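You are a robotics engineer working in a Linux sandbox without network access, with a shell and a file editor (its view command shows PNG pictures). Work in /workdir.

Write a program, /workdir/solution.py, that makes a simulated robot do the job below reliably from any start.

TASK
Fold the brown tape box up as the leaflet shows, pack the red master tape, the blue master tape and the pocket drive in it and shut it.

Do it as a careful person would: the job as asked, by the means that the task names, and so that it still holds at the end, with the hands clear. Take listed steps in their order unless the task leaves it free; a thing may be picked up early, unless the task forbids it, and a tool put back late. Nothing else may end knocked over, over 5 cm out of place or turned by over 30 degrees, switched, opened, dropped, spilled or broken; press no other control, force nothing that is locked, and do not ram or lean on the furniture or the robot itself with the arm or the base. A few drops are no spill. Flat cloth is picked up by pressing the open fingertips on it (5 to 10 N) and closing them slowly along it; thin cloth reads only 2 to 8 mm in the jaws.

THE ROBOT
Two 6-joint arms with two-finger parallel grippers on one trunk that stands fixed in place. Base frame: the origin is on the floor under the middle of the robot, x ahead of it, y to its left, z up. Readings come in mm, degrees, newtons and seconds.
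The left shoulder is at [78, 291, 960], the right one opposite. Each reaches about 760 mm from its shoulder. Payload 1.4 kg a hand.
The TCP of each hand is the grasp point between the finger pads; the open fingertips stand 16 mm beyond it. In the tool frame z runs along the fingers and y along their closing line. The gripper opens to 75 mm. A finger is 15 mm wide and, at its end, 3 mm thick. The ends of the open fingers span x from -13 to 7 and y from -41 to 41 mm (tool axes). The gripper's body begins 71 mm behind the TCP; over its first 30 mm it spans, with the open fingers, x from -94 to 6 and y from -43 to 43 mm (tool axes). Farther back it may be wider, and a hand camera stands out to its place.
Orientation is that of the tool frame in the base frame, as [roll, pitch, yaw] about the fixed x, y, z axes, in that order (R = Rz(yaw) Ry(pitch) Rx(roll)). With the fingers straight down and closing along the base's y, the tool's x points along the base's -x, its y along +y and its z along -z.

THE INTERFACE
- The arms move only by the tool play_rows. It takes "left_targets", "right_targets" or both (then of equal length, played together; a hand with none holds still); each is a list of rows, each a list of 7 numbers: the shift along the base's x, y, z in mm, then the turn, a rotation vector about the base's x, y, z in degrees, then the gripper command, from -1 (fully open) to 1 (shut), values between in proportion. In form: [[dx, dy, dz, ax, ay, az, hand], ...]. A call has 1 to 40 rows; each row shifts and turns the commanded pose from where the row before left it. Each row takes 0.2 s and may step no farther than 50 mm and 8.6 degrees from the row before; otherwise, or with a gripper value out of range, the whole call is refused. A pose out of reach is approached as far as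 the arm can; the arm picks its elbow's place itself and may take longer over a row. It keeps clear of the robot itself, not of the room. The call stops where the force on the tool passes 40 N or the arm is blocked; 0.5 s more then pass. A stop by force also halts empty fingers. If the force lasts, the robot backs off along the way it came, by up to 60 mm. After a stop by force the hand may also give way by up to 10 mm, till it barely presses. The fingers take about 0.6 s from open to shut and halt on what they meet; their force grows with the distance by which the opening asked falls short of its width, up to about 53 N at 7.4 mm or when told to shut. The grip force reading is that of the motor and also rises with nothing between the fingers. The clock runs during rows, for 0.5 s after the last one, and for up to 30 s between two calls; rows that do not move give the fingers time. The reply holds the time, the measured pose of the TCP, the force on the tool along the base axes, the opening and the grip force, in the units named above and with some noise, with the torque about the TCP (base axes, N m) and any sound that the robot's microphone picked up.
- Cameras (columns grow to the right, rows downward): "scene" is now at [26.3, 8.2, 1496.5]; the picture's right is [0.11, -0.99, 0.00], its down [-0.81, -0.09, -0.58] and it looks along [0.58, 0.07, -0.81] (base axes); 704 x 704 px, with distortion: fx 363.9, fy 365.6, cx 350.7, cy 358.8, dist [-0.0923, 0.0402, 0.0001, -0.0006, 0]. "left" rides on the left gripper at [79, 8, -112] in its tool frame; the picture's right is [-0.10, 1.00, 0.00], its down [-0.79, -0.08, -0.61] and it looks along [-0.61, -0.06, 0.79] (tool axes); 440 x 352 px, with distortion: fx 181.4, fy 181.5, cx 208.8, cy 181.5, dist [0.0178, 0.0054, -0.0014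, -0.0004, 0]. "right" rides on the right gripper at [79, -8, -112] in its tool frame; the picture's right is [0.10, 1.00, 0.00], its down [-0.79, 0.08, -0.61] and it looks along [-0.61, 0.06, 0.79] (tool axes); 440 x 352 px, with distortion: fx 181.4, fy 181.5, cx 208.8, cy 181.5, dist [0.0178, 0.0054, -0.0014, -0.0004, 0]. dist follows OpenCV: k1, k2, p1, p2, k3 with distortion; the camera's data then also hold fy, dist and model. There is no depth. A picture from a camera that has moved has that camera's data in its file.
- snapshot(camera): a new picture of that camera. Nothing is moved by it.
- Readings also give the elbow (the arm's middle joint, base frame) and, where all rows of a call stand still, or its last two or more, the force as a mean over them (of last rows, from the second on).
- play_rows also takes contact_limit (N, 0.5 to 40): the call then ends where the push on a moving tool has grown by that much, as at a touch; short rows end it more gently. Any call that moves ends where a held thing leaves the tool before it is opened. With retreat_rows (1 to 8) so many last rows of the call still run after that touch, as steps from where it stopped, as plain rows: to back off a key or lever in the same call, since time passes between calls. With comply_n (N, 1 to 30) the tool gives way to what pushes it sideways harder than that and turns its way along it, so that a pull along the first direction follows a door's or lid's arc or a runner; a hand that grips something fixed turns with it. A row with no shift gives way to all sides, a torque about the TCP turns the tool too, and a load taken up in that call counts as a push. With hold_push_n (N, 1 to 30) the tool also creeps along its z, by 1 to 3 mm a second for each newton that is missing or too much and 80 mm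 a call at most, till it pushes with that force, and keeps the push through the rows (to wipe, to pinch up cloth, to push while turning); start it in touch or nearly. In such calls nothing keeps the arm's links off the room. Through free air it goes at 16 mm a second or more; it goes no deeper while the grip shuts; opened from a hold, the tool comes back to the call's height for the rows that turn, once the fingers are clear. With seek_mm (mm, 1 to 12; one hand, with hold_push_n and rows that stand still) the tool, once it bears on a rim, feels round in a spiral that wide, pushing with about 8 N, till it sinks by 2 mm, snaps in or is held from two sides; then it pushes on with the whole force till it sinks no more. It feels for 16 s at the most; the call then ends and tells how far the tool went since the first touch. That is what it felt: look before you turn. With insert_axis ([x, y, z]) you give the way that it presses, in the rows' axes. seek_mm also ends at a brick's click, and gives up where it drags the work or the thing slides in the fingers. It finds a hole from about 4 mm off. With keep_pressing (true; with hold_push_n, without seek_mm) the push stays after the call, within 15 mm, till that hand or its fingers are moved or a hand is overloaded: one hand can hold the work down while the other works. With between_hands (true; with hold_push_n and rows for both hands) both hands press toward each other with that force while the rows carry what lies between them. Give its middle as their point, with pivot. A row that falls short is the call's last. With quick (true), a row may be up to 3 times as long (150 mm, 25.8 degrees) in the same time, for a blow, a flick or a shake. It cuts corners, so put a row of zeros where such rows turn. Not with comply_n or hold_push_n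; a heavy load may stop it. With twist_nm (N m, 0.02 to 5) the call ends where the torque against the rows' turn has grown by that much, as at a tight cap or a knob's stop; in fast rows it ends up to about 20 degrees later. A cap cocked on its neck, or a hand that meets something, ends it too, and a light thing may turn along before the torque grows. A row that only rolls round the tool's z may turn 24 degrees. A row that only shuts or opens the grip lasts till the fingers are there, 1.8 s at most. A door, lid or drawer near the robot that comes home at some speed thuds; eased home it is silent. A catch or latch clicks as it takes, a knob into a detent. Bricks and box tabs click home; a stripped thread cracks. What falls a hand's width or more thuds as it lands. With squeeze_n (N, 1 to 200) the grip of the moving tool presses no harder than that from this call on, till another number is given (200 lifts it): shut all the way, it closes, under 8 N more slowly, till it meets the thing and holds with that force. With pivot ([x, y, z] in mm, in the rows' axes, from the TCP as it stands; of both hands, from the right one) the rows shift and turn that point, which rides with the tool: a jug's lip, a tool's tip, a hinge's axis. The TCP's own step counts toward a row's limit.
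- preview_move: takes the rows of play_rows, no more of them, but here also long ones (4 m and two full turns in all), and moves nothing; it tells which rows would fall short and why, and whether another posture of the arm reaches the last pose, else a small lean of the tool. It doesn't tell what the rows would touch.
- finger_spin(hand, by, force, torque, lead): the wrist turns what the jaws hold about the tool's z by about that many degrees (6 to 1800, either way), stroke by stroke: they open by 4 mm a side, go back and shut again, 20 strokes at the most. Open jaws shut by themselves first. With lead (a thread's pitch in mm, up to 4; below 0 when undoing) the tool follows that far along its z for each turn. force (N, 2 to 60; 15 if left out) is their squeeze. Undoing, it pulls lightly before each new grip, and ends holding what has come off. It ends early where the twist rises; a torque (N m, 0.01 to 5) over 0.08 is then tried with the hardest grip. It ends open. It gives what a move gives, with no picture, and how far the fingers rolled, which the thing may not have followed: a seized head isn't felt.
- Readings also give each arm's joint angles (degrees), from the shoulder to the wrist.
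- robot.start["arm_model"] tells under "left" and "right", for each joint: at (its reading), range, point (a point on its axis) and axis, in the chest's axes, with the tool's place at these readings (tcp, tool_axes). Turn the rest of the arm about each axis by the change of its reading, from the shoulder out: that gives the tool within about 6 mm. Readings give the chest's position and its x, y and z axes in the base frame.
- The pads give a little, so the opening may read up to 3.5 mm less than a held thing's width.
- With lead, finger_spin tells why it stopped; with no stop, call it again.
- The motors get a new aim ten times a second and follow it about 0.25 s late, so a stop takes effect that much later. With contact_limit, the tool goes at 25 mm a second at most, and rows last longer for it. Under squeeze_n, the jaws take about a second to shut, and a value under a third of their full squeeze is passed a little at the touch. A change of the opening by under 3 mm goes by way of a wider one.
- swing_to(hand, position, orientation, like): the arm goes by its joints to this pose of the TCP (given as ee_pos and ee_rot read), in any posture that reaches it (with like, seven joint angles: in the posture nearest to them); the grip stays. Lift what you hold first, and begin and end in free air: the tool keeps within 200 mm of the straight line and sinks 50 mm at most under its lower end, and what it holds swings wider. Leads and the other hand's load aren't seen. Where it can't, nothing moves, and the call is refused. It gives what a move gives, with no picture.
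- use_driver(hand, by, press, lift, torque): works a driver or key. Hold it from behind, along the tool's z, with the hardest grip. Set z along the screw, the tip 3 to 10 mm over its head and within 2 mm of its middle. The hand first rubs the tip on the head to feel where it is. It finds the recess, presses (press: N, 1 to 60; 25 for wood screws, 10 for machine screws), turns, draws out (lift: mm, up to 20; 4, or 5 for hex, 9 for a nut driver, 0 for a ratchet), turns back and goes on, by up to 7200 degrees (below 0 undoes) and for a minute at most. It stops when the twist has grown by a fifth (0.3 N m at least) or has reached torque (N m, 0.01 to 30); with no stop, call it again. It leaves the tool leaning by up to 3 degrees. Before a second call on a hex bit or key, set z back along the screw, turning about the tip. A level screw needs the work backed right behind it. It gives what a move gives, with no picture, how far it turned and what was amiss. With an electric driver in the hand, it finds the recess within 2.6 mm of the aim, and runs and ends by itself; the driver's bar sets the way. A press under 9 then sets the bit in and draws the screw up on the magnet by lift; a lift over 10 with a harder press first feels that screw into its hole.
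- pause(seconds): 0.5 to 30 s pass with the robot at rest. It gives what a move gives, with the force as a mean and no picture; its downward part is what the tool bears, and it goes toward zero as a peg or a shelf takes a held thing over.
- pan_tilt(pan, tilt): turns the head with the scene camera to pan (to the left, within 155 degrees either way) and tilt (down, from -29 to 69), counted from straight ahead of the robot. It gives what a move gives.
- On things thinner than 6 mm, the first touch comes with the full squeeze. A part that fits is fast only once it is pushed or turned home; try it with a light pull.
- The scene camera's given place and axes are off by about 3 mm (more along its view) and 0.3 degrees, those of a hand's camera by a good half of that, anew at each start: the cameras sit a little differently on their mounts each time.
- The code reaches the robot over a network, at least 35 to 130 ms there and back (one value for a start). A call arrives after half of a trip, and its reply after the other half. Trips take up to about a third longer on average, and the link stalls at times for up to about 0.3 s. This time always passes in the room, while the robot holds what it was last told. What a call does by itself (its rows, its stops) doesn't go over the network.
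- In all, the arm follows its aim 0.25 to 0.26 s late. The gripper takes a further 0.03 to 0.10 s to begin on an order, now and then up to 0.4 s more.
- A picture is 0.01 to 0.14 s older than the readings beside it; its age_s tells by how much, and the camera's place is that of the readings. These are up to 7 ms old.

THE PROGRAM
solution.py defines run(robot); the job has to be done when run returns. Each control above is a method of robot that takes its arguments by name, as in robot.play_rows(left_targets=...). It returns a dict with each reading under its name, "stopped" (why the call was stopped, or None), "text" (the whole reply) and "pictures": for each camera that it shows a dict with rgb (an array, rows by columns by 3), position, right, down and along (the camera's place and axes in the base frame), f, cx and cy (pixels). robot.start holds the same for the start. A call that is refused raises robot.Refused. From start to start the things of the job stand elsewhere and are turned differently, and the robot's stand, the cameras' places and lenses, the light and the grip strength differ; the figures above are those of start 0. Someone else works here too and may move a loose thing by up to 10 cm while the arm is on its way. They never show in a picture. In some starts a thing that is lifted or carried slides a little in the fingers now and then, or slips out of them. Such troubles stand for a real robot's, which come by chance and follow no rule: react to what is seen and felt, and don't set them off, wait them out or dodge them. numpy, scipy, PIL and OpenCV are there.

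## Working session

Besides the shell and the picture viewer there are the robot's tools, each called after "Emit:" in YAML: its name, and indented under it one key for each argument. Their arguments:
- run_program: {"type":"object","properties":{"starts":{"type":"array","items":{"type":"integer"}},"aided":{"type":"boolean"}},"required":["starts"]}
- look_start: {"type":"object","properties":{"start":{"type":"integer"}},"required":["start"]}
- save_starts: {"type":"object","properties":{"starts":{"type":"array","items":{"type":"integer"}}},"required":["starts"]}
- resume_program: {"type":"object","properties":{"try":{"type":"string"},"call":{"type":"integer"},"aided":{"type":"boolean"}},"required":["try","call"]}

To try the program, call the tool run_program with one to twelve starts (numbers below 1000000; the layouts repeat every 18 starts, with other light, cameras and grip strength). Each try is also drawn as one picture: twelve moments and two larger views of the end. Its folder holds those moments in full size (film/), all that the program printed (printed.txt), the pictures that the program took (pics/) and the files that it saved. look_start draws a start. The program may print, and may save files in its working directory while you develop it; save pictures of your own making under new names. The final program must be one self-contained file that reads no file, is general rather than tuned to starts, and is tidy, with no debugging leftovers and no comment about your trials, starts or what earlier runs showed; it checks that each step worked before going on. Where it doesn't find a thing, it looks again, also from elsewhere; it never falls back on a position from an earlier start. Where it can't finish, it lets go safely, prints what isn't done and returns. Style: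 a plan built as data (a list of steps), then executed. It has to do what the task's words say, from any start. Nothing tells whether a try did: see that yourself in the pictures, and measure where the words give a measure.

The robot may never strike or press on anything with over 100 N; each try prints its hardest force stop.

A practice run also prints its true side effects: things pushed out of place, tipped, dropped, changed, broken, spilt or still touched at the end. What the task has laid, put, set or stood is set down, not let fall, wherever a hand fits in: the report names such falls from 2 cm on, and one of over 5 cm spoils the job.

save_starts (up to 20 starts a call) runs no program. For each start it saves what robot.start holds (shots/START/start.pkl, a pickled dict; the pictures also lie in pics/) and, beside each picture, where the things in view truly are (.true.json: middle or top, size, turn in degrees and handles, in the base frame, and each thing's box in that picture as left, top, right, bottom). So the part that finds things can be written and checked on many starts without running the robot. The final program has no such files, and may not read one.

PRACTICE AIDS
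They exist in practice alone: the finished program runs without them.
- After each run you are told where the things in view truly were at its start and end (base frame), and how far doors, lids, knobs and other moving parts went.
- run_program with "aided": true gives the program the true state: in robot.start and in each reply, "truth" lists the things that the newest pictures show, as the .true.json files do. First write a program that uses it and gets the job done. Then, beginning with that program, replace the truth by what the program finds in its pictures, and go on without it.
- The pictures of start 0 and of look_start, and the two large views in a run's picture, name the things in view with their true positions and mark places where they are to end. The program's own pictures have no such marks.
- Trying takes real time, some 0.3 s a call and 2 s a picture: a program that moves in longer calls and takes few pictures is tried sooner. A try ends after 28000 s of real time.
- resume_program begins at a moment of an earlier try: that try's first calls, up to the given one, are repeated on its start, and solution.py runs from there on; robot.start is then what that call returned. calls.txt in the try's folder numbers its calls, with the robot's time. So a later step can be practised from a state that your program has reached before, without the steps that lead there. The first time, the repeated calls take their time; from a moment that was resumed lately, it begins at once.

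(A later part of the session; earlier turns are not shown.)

```bash
cd /workdir; ls; wc -l src/*.py; cat dev/mk.sh; cat src/p1_core.py src/p2_rig.py
```

```text
__pycache__
dev
pics
runs
shots
solution.py
src
start0
tab.py
  192 src/p1_core.py
  226 src/p2_rig.py
   72 src/p3_box.py
  389 src/p4_eyes.py
  166 src/p5_job.py
  277 src/p6_fold.py
  122 src/p7_items.py
   45 src/p8_lid.py
   51 src/p9_plan.py
   72 src/zz_dev.py
 1612 total
#!/bin/bash
# mk.sh 'python overrides'
cd /workdir/src; cat p[0-9]*.py zz_dev.py > ../solution.py; echo "$1" >> ../solution.py; python3 -m py_compile ../solution.py
import copy
import re

import numpy as np
import cv2
from scipy.spatial.transform import Rotation
from scipy.ndimage import map_coordinates

X, Y, Z = np.eye(3)
HANDS = ("left", "right")


def vec(*values):
    return np.array(values, float)


def unit(v):
    v = np.asarray(v, float)
    return v / (np.linalg.norm(v) + 1e-12)


def turn(rotvec):
    """Rotation matrix of a rotation vector in degrees."""
    return cv2.Rodrigues(np.radians(np.asarray(rotvec, float)))[0]


def turn_of(matrix):
    """Rotation vector, in degrees, of a rotation matrix."""
    return Rotation.from_matrix(matrix).as_rotvec(degrees=True)


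def rx(a):
    return turn(X * a)


def ry(a):
    return turn(Y * a)


def rz(a):
    return turn(Z * a)


def sind(a):
    return np.sin(np.radians(a))


def cosd(a):
    return np.cos(np.radians(a))


def atan2d(y, x):
    return np.degrees(np.arctan2(y, x))


def wrap(a, period=360.0):
    return (a + period / 2) % period - period / 2


DOWN = np.diag([-1.0, 1.0, -1.0])


# ---------------------------------------------------------------- arm kinematics

SHOULDER_OUT, UPPER_ARM, FOREARM, ELBOW_BEND, WRIST = 20.0, 264.0, 252.2, 13.76, 74.0
TCP_FROM_WRIST = vec(44.0, 0, 166.3)
JOINT_LOW = vec(-100, -60, 24, -84.5, 6, -114.5)
JOINT_HIGH = vec(100, 112, 168, 84.5, 174, 114.5)


def side_of(hand):
    return 1.0 if hand == "left" else -1.0


def shoulder(hand):
    return vec(60, 300 * side_of(hand), 960)


def forward(hand, q):
    """TCP, tool axes, and a point and the axis of each joint."""
    s = side_of(hand)
    plane = rz(-s * q[0])
    p2 = shoulder(hand) + plane @ X * SHOULDER_OUT
    along = lambda a: plane @ vec(sind(a), 0, cosd(a))
    p3 = p2 + UPPER_ARM * along(q[1])
    p4 = p3 + FOREARM * along(q[1] + q[2] - ELBOW_BEND)
    pitch = q[1] + q[2] + q[3]
    p5 = p4 + WRIST * along(pitch)
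    wrist = plane @ ry(pitch)
    R = wrist @ rx(s * (90 - q[4])) @ rz(-s * q[5])
    axes = [-s * Z, plane @ Y, plane @ Y, plane @ Y, -s * wrist @ X, -s * R @ Z]
    return p5 + R @ TCP_FROM_WRIST, R, np.array([shoulder(hand), p2, p3, p4, p5, p5]), np.array(axes)


def inverse(hand, p, R):
    """Joint angles for a pose, and by how much (mm or degrees) the pose is beyond the limits."""
    s = side_of(hand)
    w = p - R @ TCP_FROM_WRIST - shoulder(hand)
    azimuth = atan2d(w[1], w[0])
    local = rz(-azimuth) @ R
    pitch = atan2d(local[0, 2], local[2, 2]) % 360
    lean = -np.degrees(np.arcsin(np.clip(local[1, 2], -1, 1)))
    roll = atan2d(local[1, 0], local[1, 1])
    r = np.hypot(w[0], w[1]) - SHOULDER_OUT - WRIST * sind(pitch)
    h = w[2] - WRIST * cosd(pitch)
    d = np.hypot(r, h)
    bend = np.degrees(np.arccos(np.clip((d * d - UPPER_ARM ** 2 - FOREARM ** 2) / (2 * UPPER_ARM * FOREARM), -1, 1)))
    q2 = atan2d(r, h) - atan2d(FOREARM * sind(bend), UPPER_ARM + FOREARM * cosd(bend))
    q3 = bend + ELBOW_BEND
    q = vec(-s * azimuth, q2, q3, wrap(pitch - q2 - q3), 90 - s * lean, -s * roll)
    excess = max(np.max(JOINT_LOW - q), np.max(q - JOINT_HIGH)) + max(0.0, d - UPPER_ARM - FOREARM)
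    return q, excess


def nearest_joints(hand, p, R, point):
    """Joint angles that put a point of the tool at p; its orientation gives way at the limits."""
    q, excess = inverse(hand, p - R @ point, R)
    if excess <= 0:
        return q
    q = np.clip(q, JOINT_LOW, JOINT_HIGH)
    for _ in range(25):
        tcp, now, at, axes = forward(hand, q)
        here = tcp + now @ point
        error = np.r_[p - here, 0.25 * turn_of(R @ now.T)]
        J = np.vstack([np.radians(np.cross(axes, here - at)).T, 0.25 * axes.T])
        free = np.ones(6, bool)
        for _ in range(3):
            step = np.linalg.solve((J * free).T @ (J * free) + 0.02 * np.eye(6), (J * free).T @ error)
            free &= ~(((q <= JOINT_LOW) & (step < 0)) | ((q >= JOINT_HIGH) & (step > 0)))
        step *= free * min(1.0, 10 / (np.abs(step).max() + 1e-9))
        q = np.clip(q + step, JOINT_LOW, JOINT_HIGH)
        if np.abs(step).max() < 0.02:
            break
    return q


def weight_torques(hand, q):
    """Torque of the arm's own weight, in N m, about its three pitch joints."""
    tcp, R, at, axes = forward(hand, q)
    centres = np.array([(at[1] + at[2]) / 2, (at[2] + at[3]) / 2, at[4], tcp + R @ vec(-40, 0, -100)])
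    weights = 9.81e-3 * vec(1.2, 0.9, 0.7, 0.9)
    outward = np.cross(axes[1], Z)
    return vec(*[weights[j:] @ ((centres[j:] - at[j + 1]) @ outward) for j in range(3)])


def bent(hand, q, errors):
    """True joint angles for read ones; errors holds six offsets and three compliances."""
    sag = np.zeros(6)
    sag[1:4] = errors[6:9] * weight_torques(hand, q)
    return q + errors[:6] + sag


def true_pose(hand, q, errors):
    tcp, R, _, _ = forward(hand, bent(hand, q, errors))
    return tcp + errors[9:12], R


def joints_for(hand, p, R, point, errors):
    """Read joint angles at which a point of the tool is truly at p."""
    q = np.clip(inverse(hand, p - R @ point, R)[0], JOINT_LOW, JOINT_HIGH)
    for _ in range(2):
        tcp, axes, _, _ = forward(hand, q)
        true_tcp, true_axes = true_pose(hand, q, errors)
        shift = true_tcp + true_axes @ point - tcp - axes @ point
        q = nearest_joints(hand, p - shift, axes @ true_axes.T @ R, point)
    return q


class Frame:
    """An origin and axes in the base frame."""

    def __init__(self, origin, axes):
        self.origin, self.axes = np.asarray(origin, float), axes

    def at(self, x, y, z=0.0):
        return self.origin + self.axes @ vec(x, y, z)

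    def local(self, points):
        return (points - self.origin) @ self.axes

    def world(self, points):
        return points @ self.axes.T + self.origin

    def seen_from(self, other):
        return Frame(other.local(self.origin), other.axes.T @ self.axes)

    def nudged(self, change):
        """Shifted and turned along its own axes."""
        return Frame(self.at(*change[:3]), self.axes @ turn(change[3:6]))

    def child(self, x, y, yaw):
        return Frame(self.at(x, y), self.axes @ rz(yaw))


# ---------------------------------------------------------------- moving the arms

TABLE = 750.0
OPEN = 75.0
TIP = vec(0, 0, 16)
COMPLIANCE = vec(0.72, 0.72, 0.72, 5.7, 5.7, 5.7)       # degrees per N m
STICTION = vec(0.22, 0.33, 0.33, 0.22, 0.28, 0.3)       # degrees that a joint trails its order
FARTHEST = 108.0                                        # mm that an order may lie beyond the hand
NEAREST = 239.0                                         # the least x to which a low hand is ordered
PARKED = {"left": vec(190, 440, 990), "right": vec(190, -440, 990)}


class Trouble(Exception):
    """A step did not go as planned."""


class Stopped(Trouble):
    """A move ended early; the hands have let go and backed off."""


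def fingertip(side, opening):
    """The inner edge of one fingertip in the tool frame; side is the sign of its y."""
    return vec(0, side * opening / 2, 16)


class Goal:
    """Where a point of the tool is to be, the opening ordered, and the forces to exert.

    The joints are soft, so a force is exerted by ordering them beyond the pose by what it bends them.
    loads lists pairs of a point of the tool and a force along the base axes.
    """

    def __init__(self, place, axes, opening, point=TIP, loads=(), pace=25.0, rows=1):
        self.place, self.axes, self.opening, self.point = np.asarray(place, float), axes, opening, point
        self.force = sum((np.asarray(f, float) for _, f in loads), np.zeros(3))
        self.torque = sum((np.cross(axes @ (at - point), f) for at, f in loads), np.zeros(3))
        self.pace, self.rows = pace, rows

    def but(self, **changes):
        other = copy.copy(self)
        other.__dict__.update(changes)
        return other

    def about(self, point):
        """The same goal, told for another point of the tool."""
        shift = self.axes @ (point - self.point)
        return self.but(place=self.place + shift, point=point, torque=self.torque - np.cross(shift, self.force))

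    def eased(self, rows=3):
        return self.but(force=np.zeros(3), torque=np.zeros(3), rows=rows)

    def toward(self, other, share):
        mixed = {name: getattr(self, name) + share * (getattr(other, name) - getattr(self, name))
                 for name in ("place", "opening", "point", "force", "torque")}
        return other.but(axes=turn(share * turn_of(other.axes @ self.axes.T)) @ self.axes, **mixed)


def bending(hand, q, goal):
    """By how much a goal's loads bend the joints at the angles q."""
    tcp, R, at, axes = forward(hand, q)
    bend = COMPLIANCE * (np.cross(axes, tcp + R @ goal.point - at) @ goal.force + axes @ goal.torque) / 1000
    return bend * min(1.0, FARTHEST / (np.linalg.norm(forward(hand, q + bend)[0] - tcp) + 1e-9))


class Rig:
    """Moves the hands to true poses, given the errors of the arms' readings."""

    def __init__(self, robot):
        self.robot = robot
        self.reading, self.carrying = robot.start, False
        self.errors = {hand: np.zeros(12) for hand in HANDS}
        self.ordered, self.wanted, self.drift, self.goal = {}, {}, {}, {}
        for hand in HANDS:
            self.restart(hand, min(OPEN, self.width(hand)))

    def restart(self, hand, opening):
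        """Takes the measured pose for the ordered one."""
        self.ordered[hand] = self.wanted[hand] = self.joints(hand)
        self.drift[hand] = np.zeros(6)
        self.goal[hand] = Goal(self.where(hand), self.pose(hand)[1], opening)

    def joints(self, hand):
        return np.array(self.reading[hand + "_joint angles"])[[0, 1, 3, 4, 5, 6]]

    def width(self, hand):
        return self.reading[hand + "_grip_width"]

    def laden(self, hand):
        return self.carrying and hand == "right"

    def force(self, hand):
        return np.array(self.reading[hand + "_contact_force"])

    def pose(self, hand):
        return true_pose(hand, self.joints(hand), self.errors[hand])

    def where(self, hand, point=TIP):
        tcp, axes = self.pose(hand)
        return tcp + axes @ point

    def joints_at(self, hand, goal):
        return joints_for(hand, goal.place, goal.axes, goal.point, self.errors[hand])

    def reaches(self, hand, goal, elbow=0.0):
        """Whether the arm can take a goal's pose with room left in its joints, and more of it in the elbow."""
        q = self.joints_at(hand, goal)
        return bool(np.all(q > JOINT_LOW + 1) and np.all(q < JOINT_HIGH - 1) and q[2] > JOINT_LOW[2] + elbow)

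    def exerts(self, hand, goal):
        """Whether the arm can also be ordered as far beyond a goal as its loads ask, clear of the robot's body."""
        q = self.joints_at(hand, goal)
        order = q + bending(hand, q, goal)
        return (self.reaches(hand, goal, 10) and bool(np.all(order > JOINT_LOW - 2) and np.all(order < JOINT_HIGH + 2))
                and forward(hand, order)[0][0] > NEAREST)

    def order_for(self, hand, goal):
        """The joint angles to order for a goal, allowing for its loads and for friction."""
        q = self.joints_at(hand, goal)
        self.drift[hand] = np.clip(self.drift[hand] + (q - self.wanted[hand]) / 0.6, -1, 1)
        self.wanted[hand] = q
        return np.clip(q + bending(hand, q, goal) + STICTION * self.drift[hand], JOINT_LOW - 0.3, JOINT_HIGH + 0.3)

    def line(self, hand, goals):
        """Goals, one a row, along straight lines through the given ones."""
        steps, last = [], self.goal[hand]
        for goal in goals:
            if np.abs(goal.point - last.point)[[0, 2]].max() > 0.1:
                last = last.about(goal.point)
            turned = np.linalg.norm(turn_of(goal.axes @ last.axes.T))
            moved = np.linalg.norm(goal.place - last.place)
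            count = int(np.ceil(max(goal.rows, moved / goal.pace, turned / min(7.0, goal.pace / 2.5)) - 1e-6))
            steps += [last.toward(goal, i / count) for i in range(1, count + 1)]
            last = goal
        return steps

    def swing(self, hand, goal, height):
        """Goals that rise to a height over the table, turn the wrist the way that it can, and sink to a goal."""
        start = self.goal[hand].eased(1).about(goal.point)
        ends = [g.but(place=vec(*g.place[:2], max(g.place[2], TABLE + height)), pace=40.0) for g in (start, goal)]
        first, last = (self.joints_at(hand, g) for g in ends)
        count = int(np.ceil(max(1, np.linalg.norm(ends[1].place - ends[0].place) / 40, np.abs(last - first)[3:].max() / 7)))
        across = [ends[0].toward(ends[1], i / count).but(
            axes=true_pose(hand, first + (last - first) * i / count, self.errors[hand])[1], pace=45.0, rows=1)
            for i in range(1, count + 1)]
        return ends[:1] * int(ends[0].place[2] > start.place[2] + 1) + across + [goal]

    def rows_for(self, steps):
        """The rows that take the hands through their steps together, and the step that each row belongs to."""
        rows, owners = {hand: [] for hand in steps}, []
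        for i in range(max(map(len, steps.values()))):
            orders, parts = {}, 1
            for hand in steps:
                self.goal[hand] = steps[hand][min(i, len(steps[hand]) - 1)]
                orders[hand] = self.order_for(hand, self.goal[hand])
                (a, A), (b, B) = (forward(hand, q)[:2] for q in (self.ordered[hand], orders[hand]))
                parts = max(parts, int(np.ceil(max(np.linalg.norm(b - a) / 48, np.linalg.norm(turn_of(B @ A.T)) / 8.3))))
            for hand in steps:
                poses = [forward(hand, q)[:2] for q in np.linspace(self.ordered[hand], orders[hand], parts + 1)]
                grip = float(np.clip(1 - 2 * self.goal[hand].opening / OPEN, -1, 1))
                rows[hand] += [[*map(float, b - a), *map(float, turn_of(B @ A.T)), grip]
                               for (a, A), (b, B) in zip(poses, poses[1:])]
                self.ordered[hand] = orders[hand]
            owners += [i] * parts
        return rows, owners

    def play(self, steps, squeeze):
        """Plays steps; after an early end it gives the reason and the steps that are left."""
        rows, owners = self.rows_for(steps)
        options = {} if squeeze is None else {"squeeze_n": squeeze}
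        for i in range(0, len(owners), 40):
            self.reading = self.robot.play_rows(**{hand + "_targets": r[i:i + 40] for hand, r in rows.items()}, **options)
            for key, why in self.reading.items():
                if why and (key == "stopped" or "reach" in key):
                    self.ordered = {hand: self.joints(hand) for hand in HANDS}
                    row = re.search(r"row (\d+)", str(why))
                    reached = owners[min(i + int(row[1]) - 1, len(owners) - 1)] if row else 0
                    return str(why), {hand: steps.get(hand, [])[reached:] or [self.goal[hand]] for hand in HANDS}
        return None, None

    def move(self, squeeze=None, **ways):
        """Takes the hands through their lists of goals, together. Card that leaves the jaws is no reason to stop."""
        steps = {hand: self.line(hand, goals) for hand, goals in ways.items()}
        for _ in range(4):
            why, steps = self.play(steps, squeeze)
            if not why:
                return
            if self.carrying or "left the tool" not in why:
                break
            say('  (left the tool)')  # DEV
        self.back_off()
        raise Stopped("a move was stopped: " + why)

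    def back_off(self):
        """Lets go of the box, draws the hands back along their fingers and orders their poses anew."""
        for hand in HANDS:
            if self.where(hand)[2] < TABLE + 62:
                opening = 0 if self.laden(hand) else OPEN if self.width(hand) > 20 else 26
                here = self.goal[hand] = Goal(self.where(hand), self.pose(hand)[1], opening)
                back = here.but(place=here.place + 66 * unit(Z - 2 * here.axes[:, 2]), pace=14.0)
                self.play({hand: self.line(hand, [here.but(rows=3), back, back.but(rows=2)])}, 200)
        for hand in HANDS:
            q = np.clip(self.joints(hand), JOINT_LOW + 3, JOINT_HIGH - 3)
            tcp, axes, _, _ = forward(hand, q)
            tcp = vec(max(tcp[0], NEAREST + 6), tcp[1], tcp[2] + 8)
            try:
                self.reading = self.robot.swing_to(hand=hand, position=tcp.tolist(), like=np.insert(q, 2, 0).tolist(),
                                                   orientation=Rotation.from_matrix(axes).as_euler("xyz", degrees=True).tolist())
                q = inverse(hand, tcp, axes)[0]
            except self.robot.Refused:
                q = self.ordered[hand]
            self.restart(hand, self.goal[hand].opening)
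            self.ordered[hand] = q

    def go(self, hand, *goals, squeeze=None):
        self.move(squeeze, **{hand: goals})

    def travel(self, height=90.0, **goals):
        self.move(200, **{hand: self.swing(hand, goal, height) for hand, goal in goals.items()})

    def wait(self, seconds):
        self.reading = self.robot.pause(seconds=seconds)

    def park(self, *hands):
        self.travel(130.0, **{hand: Goal(PARKED[hand], DOWN, OPEN) for hand in hands})
```

```bash
cd /workdir; cat src/p3_box.py src/p4_eyes.py
```

```text
# ---------------------------------------------------------------- the box

CARD = 3.0


def mirrored(half):
    return half + [(-x, y) for x, y in half[::-1]]


def box_panels():
    """For each panel of the flat blank: its parent, a point and the axis of its crease, and its outline.

    The box's x runs across it, away from the robot; its y runs from the front wall to the lid.
    """
    panels = {}

    def add(name, parent, pivot, axis, outline):
        panels[name] = (parent, vec(*pivot, 0), vec(*axis, 0), np.array([(x, y, 0.0) for x, y in outline]))

    add("base", None, (0, 0), (1, 0), mirrored([(91.5, -97), (91.5, 96)]))
    add("front wall", "base", (0, -97), (-1, 0), mirrored([(93, -148), (93, -97)]))
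    add("wall top", "front wall", (0, -148), (-1, 0), mirrored([(90, -154.5), (90, -148)]))
    add("inner wall", "wall top", (0, -154.5), (-1, 0),
        mirrored([(32, -204.5), (33, -207.5), (67, -207.5), (68, -204.5), (87, -204.5), (89.5, -154.5)]))
    add("back wall", "base", (0, 96), (1, 0), mirrored([(92, 96), (92, 147)]))
    add("lid", "back wall", (0, 147), (1, 0), mirrored([(87.5, 147), (87.5, 331)]))
    add("flap", "lid", (0, 331), (1, 0), mirrored([(82, 331), (71, 371)]))
    for s, name in ((1, "far"), (-1, "near")):
        def sided(outline):
            return [(s * x, y) for x, y in outline][::s]
        add(name + " side", "base", (s * 91.5, 0), (0, -s), sided([(91.5, -93.5), (143, -93.5), (143, 93), (91.5, 93)]))
        add(name + " front ear", name + " side", (0, -93.5), (-1, 0),
            sided([(94.5, -154), (131.5, -154), (141.5, -134), (141.5, -93.5), (94.5, -93.5)]))
        add(name + " back ear", name + " side", (0, 93), (1, 0),
            sided([(94.5, 93), (141.1, 93), (141.1, 131.5), (131.3, 151), (94.5, 151)]))
        add(name + " wing", "lid", (s * 86.5, 0), (0, -s),
            sided([(86.5, 151), (104, 160), (119, 178), (130, 199), (130, 306), (86.5, 323)]))
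    return panels


PANELS = box_panels()
CREASES = [name for name in PANELS if name != "base"]


def placed_panels(angles):
    """The frame of each panel's middle plane in the box's frame, for the angles of the creases."""
    frames = {"base": Frame(Z * CARD / 2, np.eye(3))}
    for name, angle in zip(CREASES, angles):
        parent, pivot, axis, _ = PANELS[name]
        bend, above = turn(axis * angle), frames[parent]
        frames[name] = Frame(above.origin + above.axes @ (pivot - bend @ pivot), above.axes @ bend)
    return frames


def rim_points(outline, step=6.0):
    """Points along an outline, with its direction at each."""
    points, directions = [], []
    for a, b in zip(outline, np.roll(outline, -1, 0)):
        length = np.linalg.norm(b - a)
        count = int(length / step)
        points += [a + (b - a) * (i + 0.5) / count for i in range(count)]
        directions += [(b - a) / length] * count
    return np.array(points), np.array(directions)


RIMS = {name: rim_points(panel[3]) for name, panel in PANELS.items()}


def on_table(pose):
    return Frame(vec(*pose[:2], TABLE), rz(pose[2]))


# ---------------------------------------------------------------- seeing

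def gripper_parts(opening, laden):
    """Corners, in the tool frame, of convex pieces that cover a gripper and what it holds."""
    parts = [[(x, y, z) for x in (-94, 8) for y in (-49, 49) for z in (-69, -108)],
             [(x, y, z) for x in (-78, -10) for y in (-34, 34) for z in (-100, -160)]]
    if laden:
        parts.append([(x, y, z) for x in (-58, 58) for y in (-32, 32) for z in (4, 25)])
    for s in (1, -1):
        levels = ((-6, 3, 4, 17), (-27, 4, 10, -10), (-78, 7, 26, -75))
        parts.append([(x, s * (opening / 2 + y), z) for low, high, thick, z in levels for x in (low, high) for y in (-1, thick)])
    return [np.array(part, float) for part in parts]


CUBE = np.array([(x, y, z) for x in (-1, 1) for y in (-1, 1) for z in (-1, 1)], float)


class View:
    """A picture, with the arms' readings at its time."""

    def __init__(self, camera, picture, rig):
        self.camera, self.picture = camera, picture
        self.rgb = picture["rgb"].astype(np.float32)
        self.joints = {hand: rig.joints(hand) for hand in HANDS}
        self.openings = {hand: rig.width(hand) for hand in HANDS}
        self.laden = {hand: rig.laden(hand) for hand in HANDS}
        u, _, vt = np.linalg.svd(np.stack([picture[name] for name in ("right", "down", "along")], 1))
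        self.given = Frame(picture["position"], u @ vt)
        self.brown = cv2.GaussianBlur(self.rgb[..., 0] - 0.55 * self.rgb[..., 2], (0, 0), 0.7)
        self.light = cv2.GaussianBlur(self.rgb[..., 0], (0, 0), 2.0) + 25

    def pixels(self, points):
        """Where points, given in the camera's frame, show."""
        p = self.picture
        depth = np.maximum(points[..., 2], 8.0)
        x, y = points[..., 0] / depth, points[..., 1] / depth
        k1, k2, p1, p2, _ = p["dist"]
        r = np.minimum(x * x + y * y, 2.5)
        scale = 1 + k1 * r + k2 * r * r
        return np.stack([p["f"] * (x * scale + 2 * p1 * x * y + p2 * (r + 2 * x * x)) + p["cx"],
                         p["fy"] * (y * scale + p1 * (r + 2 * y * y) + 2 * p2 * x * y) + p["cy"]], -1)

    def blank_mask(self):
        return np.zeros(self.rgb.shape[:2], np.uint8)

    def paint(self, mask, points):
        """Fills the convex hull of points, given in the camera's frame."""
        points = points[points[:, 2] > 8]
        if len(points) > 2:
            hull = cv2.convexHull(np.round(np.clip(self.pixels(points), -4000, 4000) * 4).astype(np.int32))
            cv2.fillConvexPoly(mask, hull, 1, shift=2)


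def sample(image, pixels, order=1, outside=0.0):
    return map_coordinates(image, [pixels[..., 1], pixels[..., 0]], order=order, cval=outside)


class Outline:
    """Points on the box's silhouette in a view, for a camera pose in the box's frame and the creases' angles."""

    def __init__(self, view, camera, angles, hidden):
        self.view, frames, covered = view, placed_panels(angles), view.blank_mask()
        found = []
        for index, (name, frame) in enumerate(frames.items()):
            points, directions = RIMS[name]
            seen = frame.seen_from(camera)
            body = np.vstack([points, PANELS[name][3][np.abs(PANELS[name][3][:, 1] + 207.5) > 0.1]])
            view.paint(covered, seen.world(np.vstack([body + Z * CARD / 2, body - Z * CARD / 2])))
            middle = view.pixels(seen.world(points))
            along = view.pixels(seen.world(points + directions)) - middle
            scale = np.linalg.norm(along, axis=1) + 1e-9
            normal = along[:, ::-1] * vec(1, -1) / scale[:, None] * np.sign(seen.origin @ seen.axes[:, 2])
            outward = np.sign(((view.pixels(seen.world(points + Z)) - middle) * normal).sum(1))
            face = np.where(outward * frame.axes[2, 2] < -0.7, -outward, outward)
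            usable = (seen.world(points)[:, 2] > 40) & (scale > 0.1)
            found.append(np.column_stack([np.full(len(points), index), points + np.outer(face, Z) * CARD / 2, normal,
                                          np.minimum(1.0, 1.5 * scale), directions])[usable])
        found = np.vstack(found)
        self.panel, self.points, self.normals, self.weights = found[:, 0].astype(int), found[:, 1:4], found[:, 4:6], found[:, 6]
        self.directions = found[:, 7:]
        pixels = self.pixels(camera, angles)
        keep = np.ones(len(pixels), bool)
        for reach in (3.0, 5.0):
            keep &= sample(covered, pixels + reach * self.normals, 0) == 0
        for reach in (-3.0, 3.0):
            keep &= sample(hidden, pixels + reach * self.normals, 0, 1) == 0
        for name in ("panel", "points", "normals", "weights", "directions"):
            setattr(self, name, getattr(self, name)[keep])
        self.at, self.hidden = pixels[keep], hidden

    def in_box(self, angles, vectors, are_points=1):
        frames = list(placed_panels(angles).values())
        axes, origins = np.array([f.axes for f in frames]), np.array([f.origin for f in frames])
        return np.einsum("nij,nj->ni", axes[self.panel], vectors) + are_points * origins[self.panel]

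    def pixels(self, camera, angles):
        return self.view.pixels(camera.local(self.in_box(angles, self.points)))

    def profiles(self, reach):
        """How sharply card ends, from 0 to 1, at each half pixel along each point's normal."""
        offsets = np.arange(-reach - 1, reach + 1.1, 0.5)
        pixels = self.at[:, None] + self.normals[:, None] * offsets[:, None]
        brown = sample(self.view.brown, pixels)
        clear = sample(self.hidden, pixels, 0, 1) == 0
        drop = (brown[:, :-4] - brown[:, 4:]) * clear[:, :-4] * clear[:, 4:]
        return offsets[2:-2], drop, np.tanh(np.maximum(drop, 0) / (0.16 * sample(self.view.light, pixels[:, 2:-2], outside=25)))

    def edges(self, reach):
        """For each point, how far along its normal the nearest edge lies, and how much that counts."""
        offsets, drop, sharp = self.profiles(reach + 1)
        peak = np.clip((np.maximum(drop, 0) * np.exp(-0.5 * (offsets / reach) ** 2)).argmax(1), 1, len(offsets) - 2)
        before, best, after = (drop[np.arange(len(peak)), peak + k] for k in (-1, 0, 1))
        between = np.clip(0.5 * (before - after) / np.minimum(before - 2 * best + after, -1e-6), -1, 1)
        return offsets[peak] + 0.5 * between, self.weights * sharp[np.arange(len(peak)), peak] ** 2

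    def crosswise(self, angles):
        """For each point, how much its edge runs across the box rather than along it."""
        return np.clip(2 - 2 * self.in_box(angles, self.directions, 0)[:, 1] ** 2, 0, 1)

    def support(self, reach=1.5):
        """For each point, how well the picture shows an edge there."""
        return self.profiles(reach)[2].max(1) if len(self.at) else np.zeros(0)


ITEMS = {"pocket drive": (96.0, 50.0), "red tape": (80.0, 58.0), "blue tape": (80.0, 58.0)}
THICK = 16.0
MAT_DEPTH = 320.0

POSE, ANGLES = slice(0, 3), slice(3, 17)
ARM = {"left": slice(17, 29), "right": slice(29, 41)}
MOUNT = {"left": slice(41, 47), "right": slice(47, 53), "scene": slice(53, 59)}
STATES, UNKNOWNS = 59, 21
ARM_SPREAD = vec(1.0, 1.0, 1.2, 2.5, 2.0, 2.0, 0.08, 0.15, 0.4, 14, 10, 8)


class Eyes:
    """A Kalman filter over the box's pose, its creases, and the errors of the arms and cameras."""

    def __init__(self, rig):
        self.rig, self.state, spread = rig, np.zeros(STATES), np.full(STATES, 0.02)
        for hand in HANDS:
            self.state[ARM[hand]][6:9] = 0.03, 0.25, 0.5
            spread[ARM[hand]] = ARM_SPREAD
            spread[MOUNT[hand]] = 1.3, 1.3, 1.8, 0.17, 0.17, 0.17
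            rig.errors[hand] = self.state[ARM[hand]]
        spread[MOUNT["scene"]] = 2.5, 2.5, 3.5, 0.25, 0.25, 0.25
        self.covariance = np.diag(spread ** 2)
        self.random = np.random.default_rng(0)

    @property
    def pose(self):
        return self.state[POSE].copy()

    @property
    def box(self):
        return on_table(self.pose)

    def angle(self, crease):
        return self.state[ANGLES][CREASES.index(crease)]

    def expect(self, index, value, spread):
        self.state[index] = value
        self.covariance[index, :] = self.covariance[:, index] = 0
        self.covariance[index, index] = spread ** 2

    def folded(self, crease, angle, spread=3.0):
        self.expect(ANGLES.start + CREASES.index(crease), angle, spread)

    def moved(self, pose=None, spread=4.0):
        """The box was touched, or put at a pose."""
        if pose is not None:
            self.state[POSE] = pose
        self.covariance[POSE, POSE] += np.diag(vec(spread, spread, spread / 3) ** 2)

    def doubt(self, amount):
        """Lets the box's pose, its folded creases and the arms' errors drift by some share of their usual range."""
        self.moved(spread=12 * amount)
        self.covariance[ANGLES, ANGLES] += np.diag((np.abs(self.state[ANGLES]) > 2) * (7 * amount) ** 2)
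        for hand in HANDS:
            self.covariance[ARM[hand], ARM[hand]] += np.diag((0.4 * amount * ARM_SPREAD) ** 2)

    def take(self, camera):
        self.rig.wait(0.5)
        return View(camera, self.rig.robot.snapshot(camera=camera)["pictures"][camera], self.rig)

    def camera(self, view, state=None):
        """Where a view's camera truly is."""
        state = self.state if state is None else state
        frame = view.given
        if view.camera in HANDS:
            q = view.joints[view.camera]
            read, true = Frame(*forward(view.camera, q)[:2]), Frame(*true_pose(view.camera, q, state[ARM[view.camera]]))
            mount = frame.seen_from(read)
            frame = Frame(true.at(*mount.origin), true.axes @ mount.axes)
        return frame.nudged(state[MOUNT[view.camera]])

    def hidden(self, view):
        """The part of a view that the robot itself covers."""
        mask, camera = view.blank_mask(), self.camera(view)
        if view.camera == "scene":
            view.paint(mask, camera.local(np.array([(x, y, 960) for x in (-40, 130) for y in np.linspace(-360, 360, 7)])))
        for hand in HANDS:
            errors = self.state[ARM[hand]]
            tcp, axes, joints, _ = forward(hand, bent(hand, view.joints[hand], errors))
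            tool = Frame(tcp + errors[9:12], axes).seen_from(camera)
            parts = gripper_parts(view.openings[hand], view.laden[hand])
            if hand != view.camera:
                parts.append(np.vstack([vec(85, 0, -118) + 28 * CUBE, vec(-10, 0, -135) + 14 * CUBE]))
                for a, b, radius in zip(joints[1:4], joints[2:5], (48, 42, 42)):
                    ends = camera.local(np.array([a, b]) + errors[9:12])
                    view.paint(mask, np.vstack([end + radius * CUBE for end in np.linspace(*ends, 4)]))
            for part in parts:
                view.paint(mask, tool.world(part))
        return cv2.dilate(mask, np.ones((5, 5), np.uint8))

    def outline(self, view, angles=None):
        return Outline(view, self.camera(view).seen_from(self.box), self.state[ANGLES] if angles is None else angles,
                       self.hidden(view))

    def fit(self, view, guesses=({},)):
        """Fits the box's silhouette to a view, for each guess at the angles of creases; says whether the box was found."""
        hidden, trials, before = self.hidden(view), [], (self.state.copy(), self.covariance.copy())
        for guess in guesses:
            for crease, angle in guess.items():
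                self.folded(crease, angle, 7.0)
            trials.append(self.trial(view, hidden))
            self.state[:], self.covariance = before[0], before[1].copy()
        _, state, covariance = max(trials, key=lambda trial: trial[0])
        if state is None:
            return False
        self.state[:], self.covariance = state, covariance
        return True

    def trial(self, view, hidden):
        """The score of the best silhouette near the expected one, and the filter's state and covariance with it."""
        failure = -np.inf, None, None
        seen = lambda state: self.camera(view, state).seen_from(on_table(state[POSE]))
        camera, angles = seen(self.state), self.state[ANGLES].copy()
        # The unknowns: a nudge of the camera, changes of the angles, and how far blur shifts all edges.
        link = np.zeros((UNKNOWNS, STATES))
        for i, step in enumerate(0.01 * np.eye(STATES)):
            other = seen(self.state + step).seen_from(camera)
            link[:6, i] = np.r_[other.origin, turn_of(other.axes)] / 0.01
        link[6:-1, ANGLES] = np.eye(len(CREASES))
        jitter = vec(0.6, 0.6, 0.6, 0.25, 0.25, 0.25) * (0.25 if view.camera == "scene" else 1.0)
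        prior = link @ self.covariance @ link.T + np.diag(np.r_[jitter, np.zeros(len(CREASES)), 0.4] ** 2)
        firmness, change = np.linalg.inv(prior), np.zeros(UNKNOWNS)
        for reach in (None, 6.0, 4.0, 2.5, 2.0):
            outline = Outline(view, camera.nudged(change), angles + change[6:-1], hidden)
            if len(outline.at) < 25:
                return failure
            shift = lambda c: ((outline.pixels(camera.nudged(c), angles + c[6:-1]) - outline.at) * outline.normals).sum(1) + c[-1]
            slopes = np.stack([(shift(change + 0.05 * e) - change[-1]) / 0.05 for e in np.eye(UNKNOWNS)], 1)
            if reach is None:
                change = self.search(outline, slopes, prior)
                continue
            edge, trust = outline.edges(reach)
            step = np.zeros(UNKNOWNS)
            for _ in range(6):
                weights = 0.6 * trust / (1 + ((edge - change[-1] - slopes @ step) / (0.35 * reach)) ** 2) ** 2
                information = slopes.T @ (slopes * weights[:, None]) + firmness
                step = np.linalg.solve(information, slopes.T @ (weights * (edge - change[-1])) - firmness @ change)
            change = change + step
        support, surprise = outline.support(), change @ firmness @ change
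        crosswise = outline.crosswise(angles + change[6:-1])
        shares = [(share @ support + 2) / (share.sum() + 2) for share in outline.weights * np.array([crosswise, 1 - crosswise])]
        self.last = shares, surprise, len(support)  # DEV
        if min(shares) < 0.45 or np.mean(shares) < 0.55 or surprise > 80:
            return failure
        gain = self.covariance @ link.T @ firmness
        return (outline.weights @ (support - 0.45) - 0.1 * surprise, self.state + gain @ change,
                self.covariance - gain @ (prior - np.linalg.inv(information)) @ gain.T)

    def search(self, outline, slopes, prior):
        """The change, among those that the prior allows, that lays the most points on edges."""
        reach = float(np.clip(np.ceil(3 * np.sqrt(np.einsum("ij,jk,ik->i", slopes, prior, slopes)).max()), 4, 45))
        offsets, _, sharp = outline.profiles(reach)
        root, middle, spread = np.linalg.cholesky(prior), np.zeros(UNKNOWNS), 1.3 * np.eye(UNKNOWNS)
        for blur in np.geomspace(reach / 6, 0.8, 7):
            soft = cv2.GaussianBlur(cv2.dilate(sharp, np.ones((1, 2 * int(blur) + 1))), (0, 1), 2 * blur) * outline.weights[:, None]
            trials = middle + self.random.normal(size=(1200, UNKNOWNS)) @ spread.T
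            index = np.clip(np.round((trials @ (slopes @ root).T - offsets[0]) * 2), 0, len(offsets) - 1).astype(int)
            scores = soft[np.arange(len(soft)), index].sum(1) - 0.3 * (trials ** 2).sum(1)
            best = trials[np.argsort(-scores)[:60]]
            middle, spread = best.mean(0), np.linalg.cholesky(1.3 * np.cov(best.T) + 1e-4 * np.eye(UNKNOWNS))
        return root @ middle

    def overhead(self, view, image, frame, count, pitch, height):
        """An image of a view, redrawn as from above at a height, count cells to each side of a frame's origin."""
        line = pitch * np.arange(-count, count + 1, dtype=np.float32)
        plane = frame.seen_from(self.camera(view))
        origin, axes = plane.at(0, 0, height).astype(np.float32), plane.axes.astype(np.float32)
        pixels = view.pixels(origin + line[:, None, None] * axes[:, 0] + line[:, None] * axes[:, 1]).astype(np.float32)
        return cv2.remap(image, pixels, None, cv2.INTER_LINEAR)

    def match(self, view, names, centre, reach, pitch, yaws):
        """For each named item, the score and the pose of its best match near a centre."""
        image = np.dstack([np.log(view.rgb + 20), 1 - self.hidden(view)]).astype(np.float32)
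        cells, margin = int(reach / pitch), int(64 / pitch)
        line, best = pitch * np.arange(-cells - margin, cells + margin + 1), {name: (-np.inf, None) for name in names}
        size = lambda length: 2 * int(length / pitch / 2) + 1
        step = max(1, int(round((2.5 if view.camera == "scene" else 1.5) / pitch)))

        def at(plane, x, y):
            i, j = (margin + int(round(d / pitch)) for d in (x, y))
            return plane[i:i + 2 * cells + 1, j:j + 2 * cells + 1]
        for yaw in yaws:
            frame = on_table((*centre, yaw))
            eye = frame.local(self.camera(view).origin)
            foot, top = (self.overhead(view, image, frame, cells + margin, pitch, height) for height in (0, THICK))
            edges = {}
            for axis in (0, 1):
                sharp = []
                for plane in (foot, top):
                    smooth = cv2.blur(plane, (size(20), 1) if axis == 0 else (1, size(20)))
                    ahead, behind = np.roll(smooth, step, axis), np.roll(smooth, -step, axis)
                    change = cv2.transform(cv2.absdiff(ahead, behind), np.array([[1, 1, 1, 0]], np.float32))
                    sharp.append(np.where(ahead[..., 3] + behind[..., 3] > 1.9, change / (change + 0.25), 0.3))
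                for sign in (1, -1):
                    faces_eye = np.expand_dims(sign * (eye[axis] - line) > 0, 1 - axis)
                    edges[axis, sign] = np.where(faces_eye, *sharp)
            patch = cv2.blur(top, (size(12), size(50)))
            label, body = at(patch, 0, 14), at(patch, 0, -14)
            lighter = (label[..., :3].sum(-1) > body[..., :3].sum(-1))[..., None]
            label, body = np.where(lighter, label, body), np.where(lighter, body, label)
            tint = body[..., 0] - body[..., 1] - label[..., 0] + label[..., 1]
            strip = cv2.blur(top[..., 1], (size(4), size(32)))
            lettering = np.minimum(at(strip, 0, 10), at(strip, 0, -10)) - at(strip, 0, 0)
            colours = {"pocket drive": np.minimum(0.03 + 2 * lettering, label[..., 2] - np.log(72)),
                       "red tape": np.minimum(tint, body[..., 0] - body[..., 1] - 0.2),
                       "blue tape": np.minimum(0.1 - tint, body[..., 2] - body[..., 0] - 0.2)}
            x, y = (line[margin:-margin] + (frame.origin @ frame.axes)[axis] for axis in (0, 1))
            unlikely = np.maximum(0.8 - np.minimum(label[..., 3], body[..., 3]), 0) + np.maximum(np.hypot(x[:, None], y) - 780, 0) / 300
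            for name in names:
                sides = []
                for (axis, sign), edge in edges.items():
                    out, along = ITEMS[name][axis] / 2, ITEMS[name][1 - axis] / 2 - 12
                    spots = np.linspace(-along, along, 2 + 2 * axis)
                    sides.append(sum(at(edge, *(sign * out, spot)[::1 - 2 * axis]) - 0.5 * at(edge, *(sign * (out + 10), spot)[::1 - 2 * axis])
                                     for spot in spots) / len(spots))
                score = (sum(sides) / 4 + np.minimum.reduce(sides)) / 2 + 2 * np.minimum(colours[name] - 0.15, 0) - unlikely
                if score.max() > best[name][0]:
                    cell = np.array(np.unravel_index(score.argmax(), score.shape))
                    best[name] = float(score.max()), vec(*frame.at(*(pitch * (cell - cells)))[:2], yaw)
        return best

    def refine(self, view, name, pose, reach=16.0):
        """The score and the pose of an item's best match near a place."""
        _, pose = self.match(view, [name], pose[:2], reach, 1.5, np.arange(0, 180, 3.0))[name]
        return self.match(view, [name], pose[:2], 5.0, 1.0, pose[2] + np.arange(-3, 3.1, 1.0))[name]

    def locate(self, view, guesses):
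        """Searches the whole desk for the box, as it is now folded."""
        middle, cells, pitch, margin = vec(440, 130), 75, 4.0, 110
        image = self.overhead(view, np.dstack([view.brown, view.light, 1 - self.hidden(view)]), on_table((*middle, 0)),
                              cells + margin, pitch, CARD)
        brown, clear = cv2.GaussianBlur(image[..., 0], (0, 0), 1.0), cv2.erode(image[..., 2], np.ones((5, 5)))
        slope = np.stack(np.gradient(brown), -1) * (clear / (0.05 * image[..., 1] + 1e-3))[..., None]
        ways = [np.tanh(-slope @ vec(cosd(a), sind(a))).astype(np.float32) for a in range(0, 360, 15)]
        camera, best = self.camera(view), (-np.inf, None)
        rows = columns = 2 * cells + 1
        for yaw in np.arange(-60, 61, 2.0):
            box = on_table((*middle, yaw))
            outline = Outline(view, camera.seen_from(box), self.state[ANGLES], view.blank_mask())
            rays = box.world(outline.in_box(self.state[ANGLES], outline.points)) - camera.origin
            spots = camera.origin + rays * (TABLE + CARD - camera.origin[2]) / rays[:, 2:]
            planes = np.cross(camera.axes[:, :2] @ (outline.normals[:, ::-1] * vec(-1, 1)).T, rays.T, axis=0).T
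            score = np.zeros((rows, columns), np.float32)
            for (i, j), plane in zip(np.round((spots - box.origin)[:, :2] / pitch).astype(int) + margin, planes):
                score += ways[int(round(atan2d(plane[1], plane[0]) / 15)) % 24][i:i + rows, j:j + columns]
            if score.max() / len(spots) > best[0]:
                cell = np.array(np.unravel_index(score.argmax(), score.shape))
                best = score.max() / len(spots), (*(middle + pitch * (cell - cells)), yaw)
        if np.any(np.abs(best[1] - self.pose) > (10, 10, 4)):
            for index, (value, spread) in enumerate(zip(best[1], (8.0, 8.0, 3.0))):
                self.expect(index, value, spread)
        return self.fit(view, guesses)

    def desk_edge(self, view):
        """The x of the desk's near edge, from the two long edges of the mat that lies along it."""
        middle, cells, pitch = 440.0, 160, 2.5
        image = self.overhead(view, np.dstack([np.log(view.rgb[..., 2] + 20), 1 - self.hidden(view)]),
                              on_table((middle, -150, 0)), cells, pitch, 0)
        rise = (np.tanh(2 * (image[4:, :, 0] - image[:-4, :, 0])) * (image[4:, :, 1] * image[:-4, :, 1] > 0.9)).sum(1)
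        depth = int(MAT_DEPTH / pitch)
        both = rise[depth:] + 0.5 * cv2.dilate(rise, np.ones((7, 1))).ravel()[:-depth]
        return middle + pitch * (both.argmax() + 2 - cells)
```

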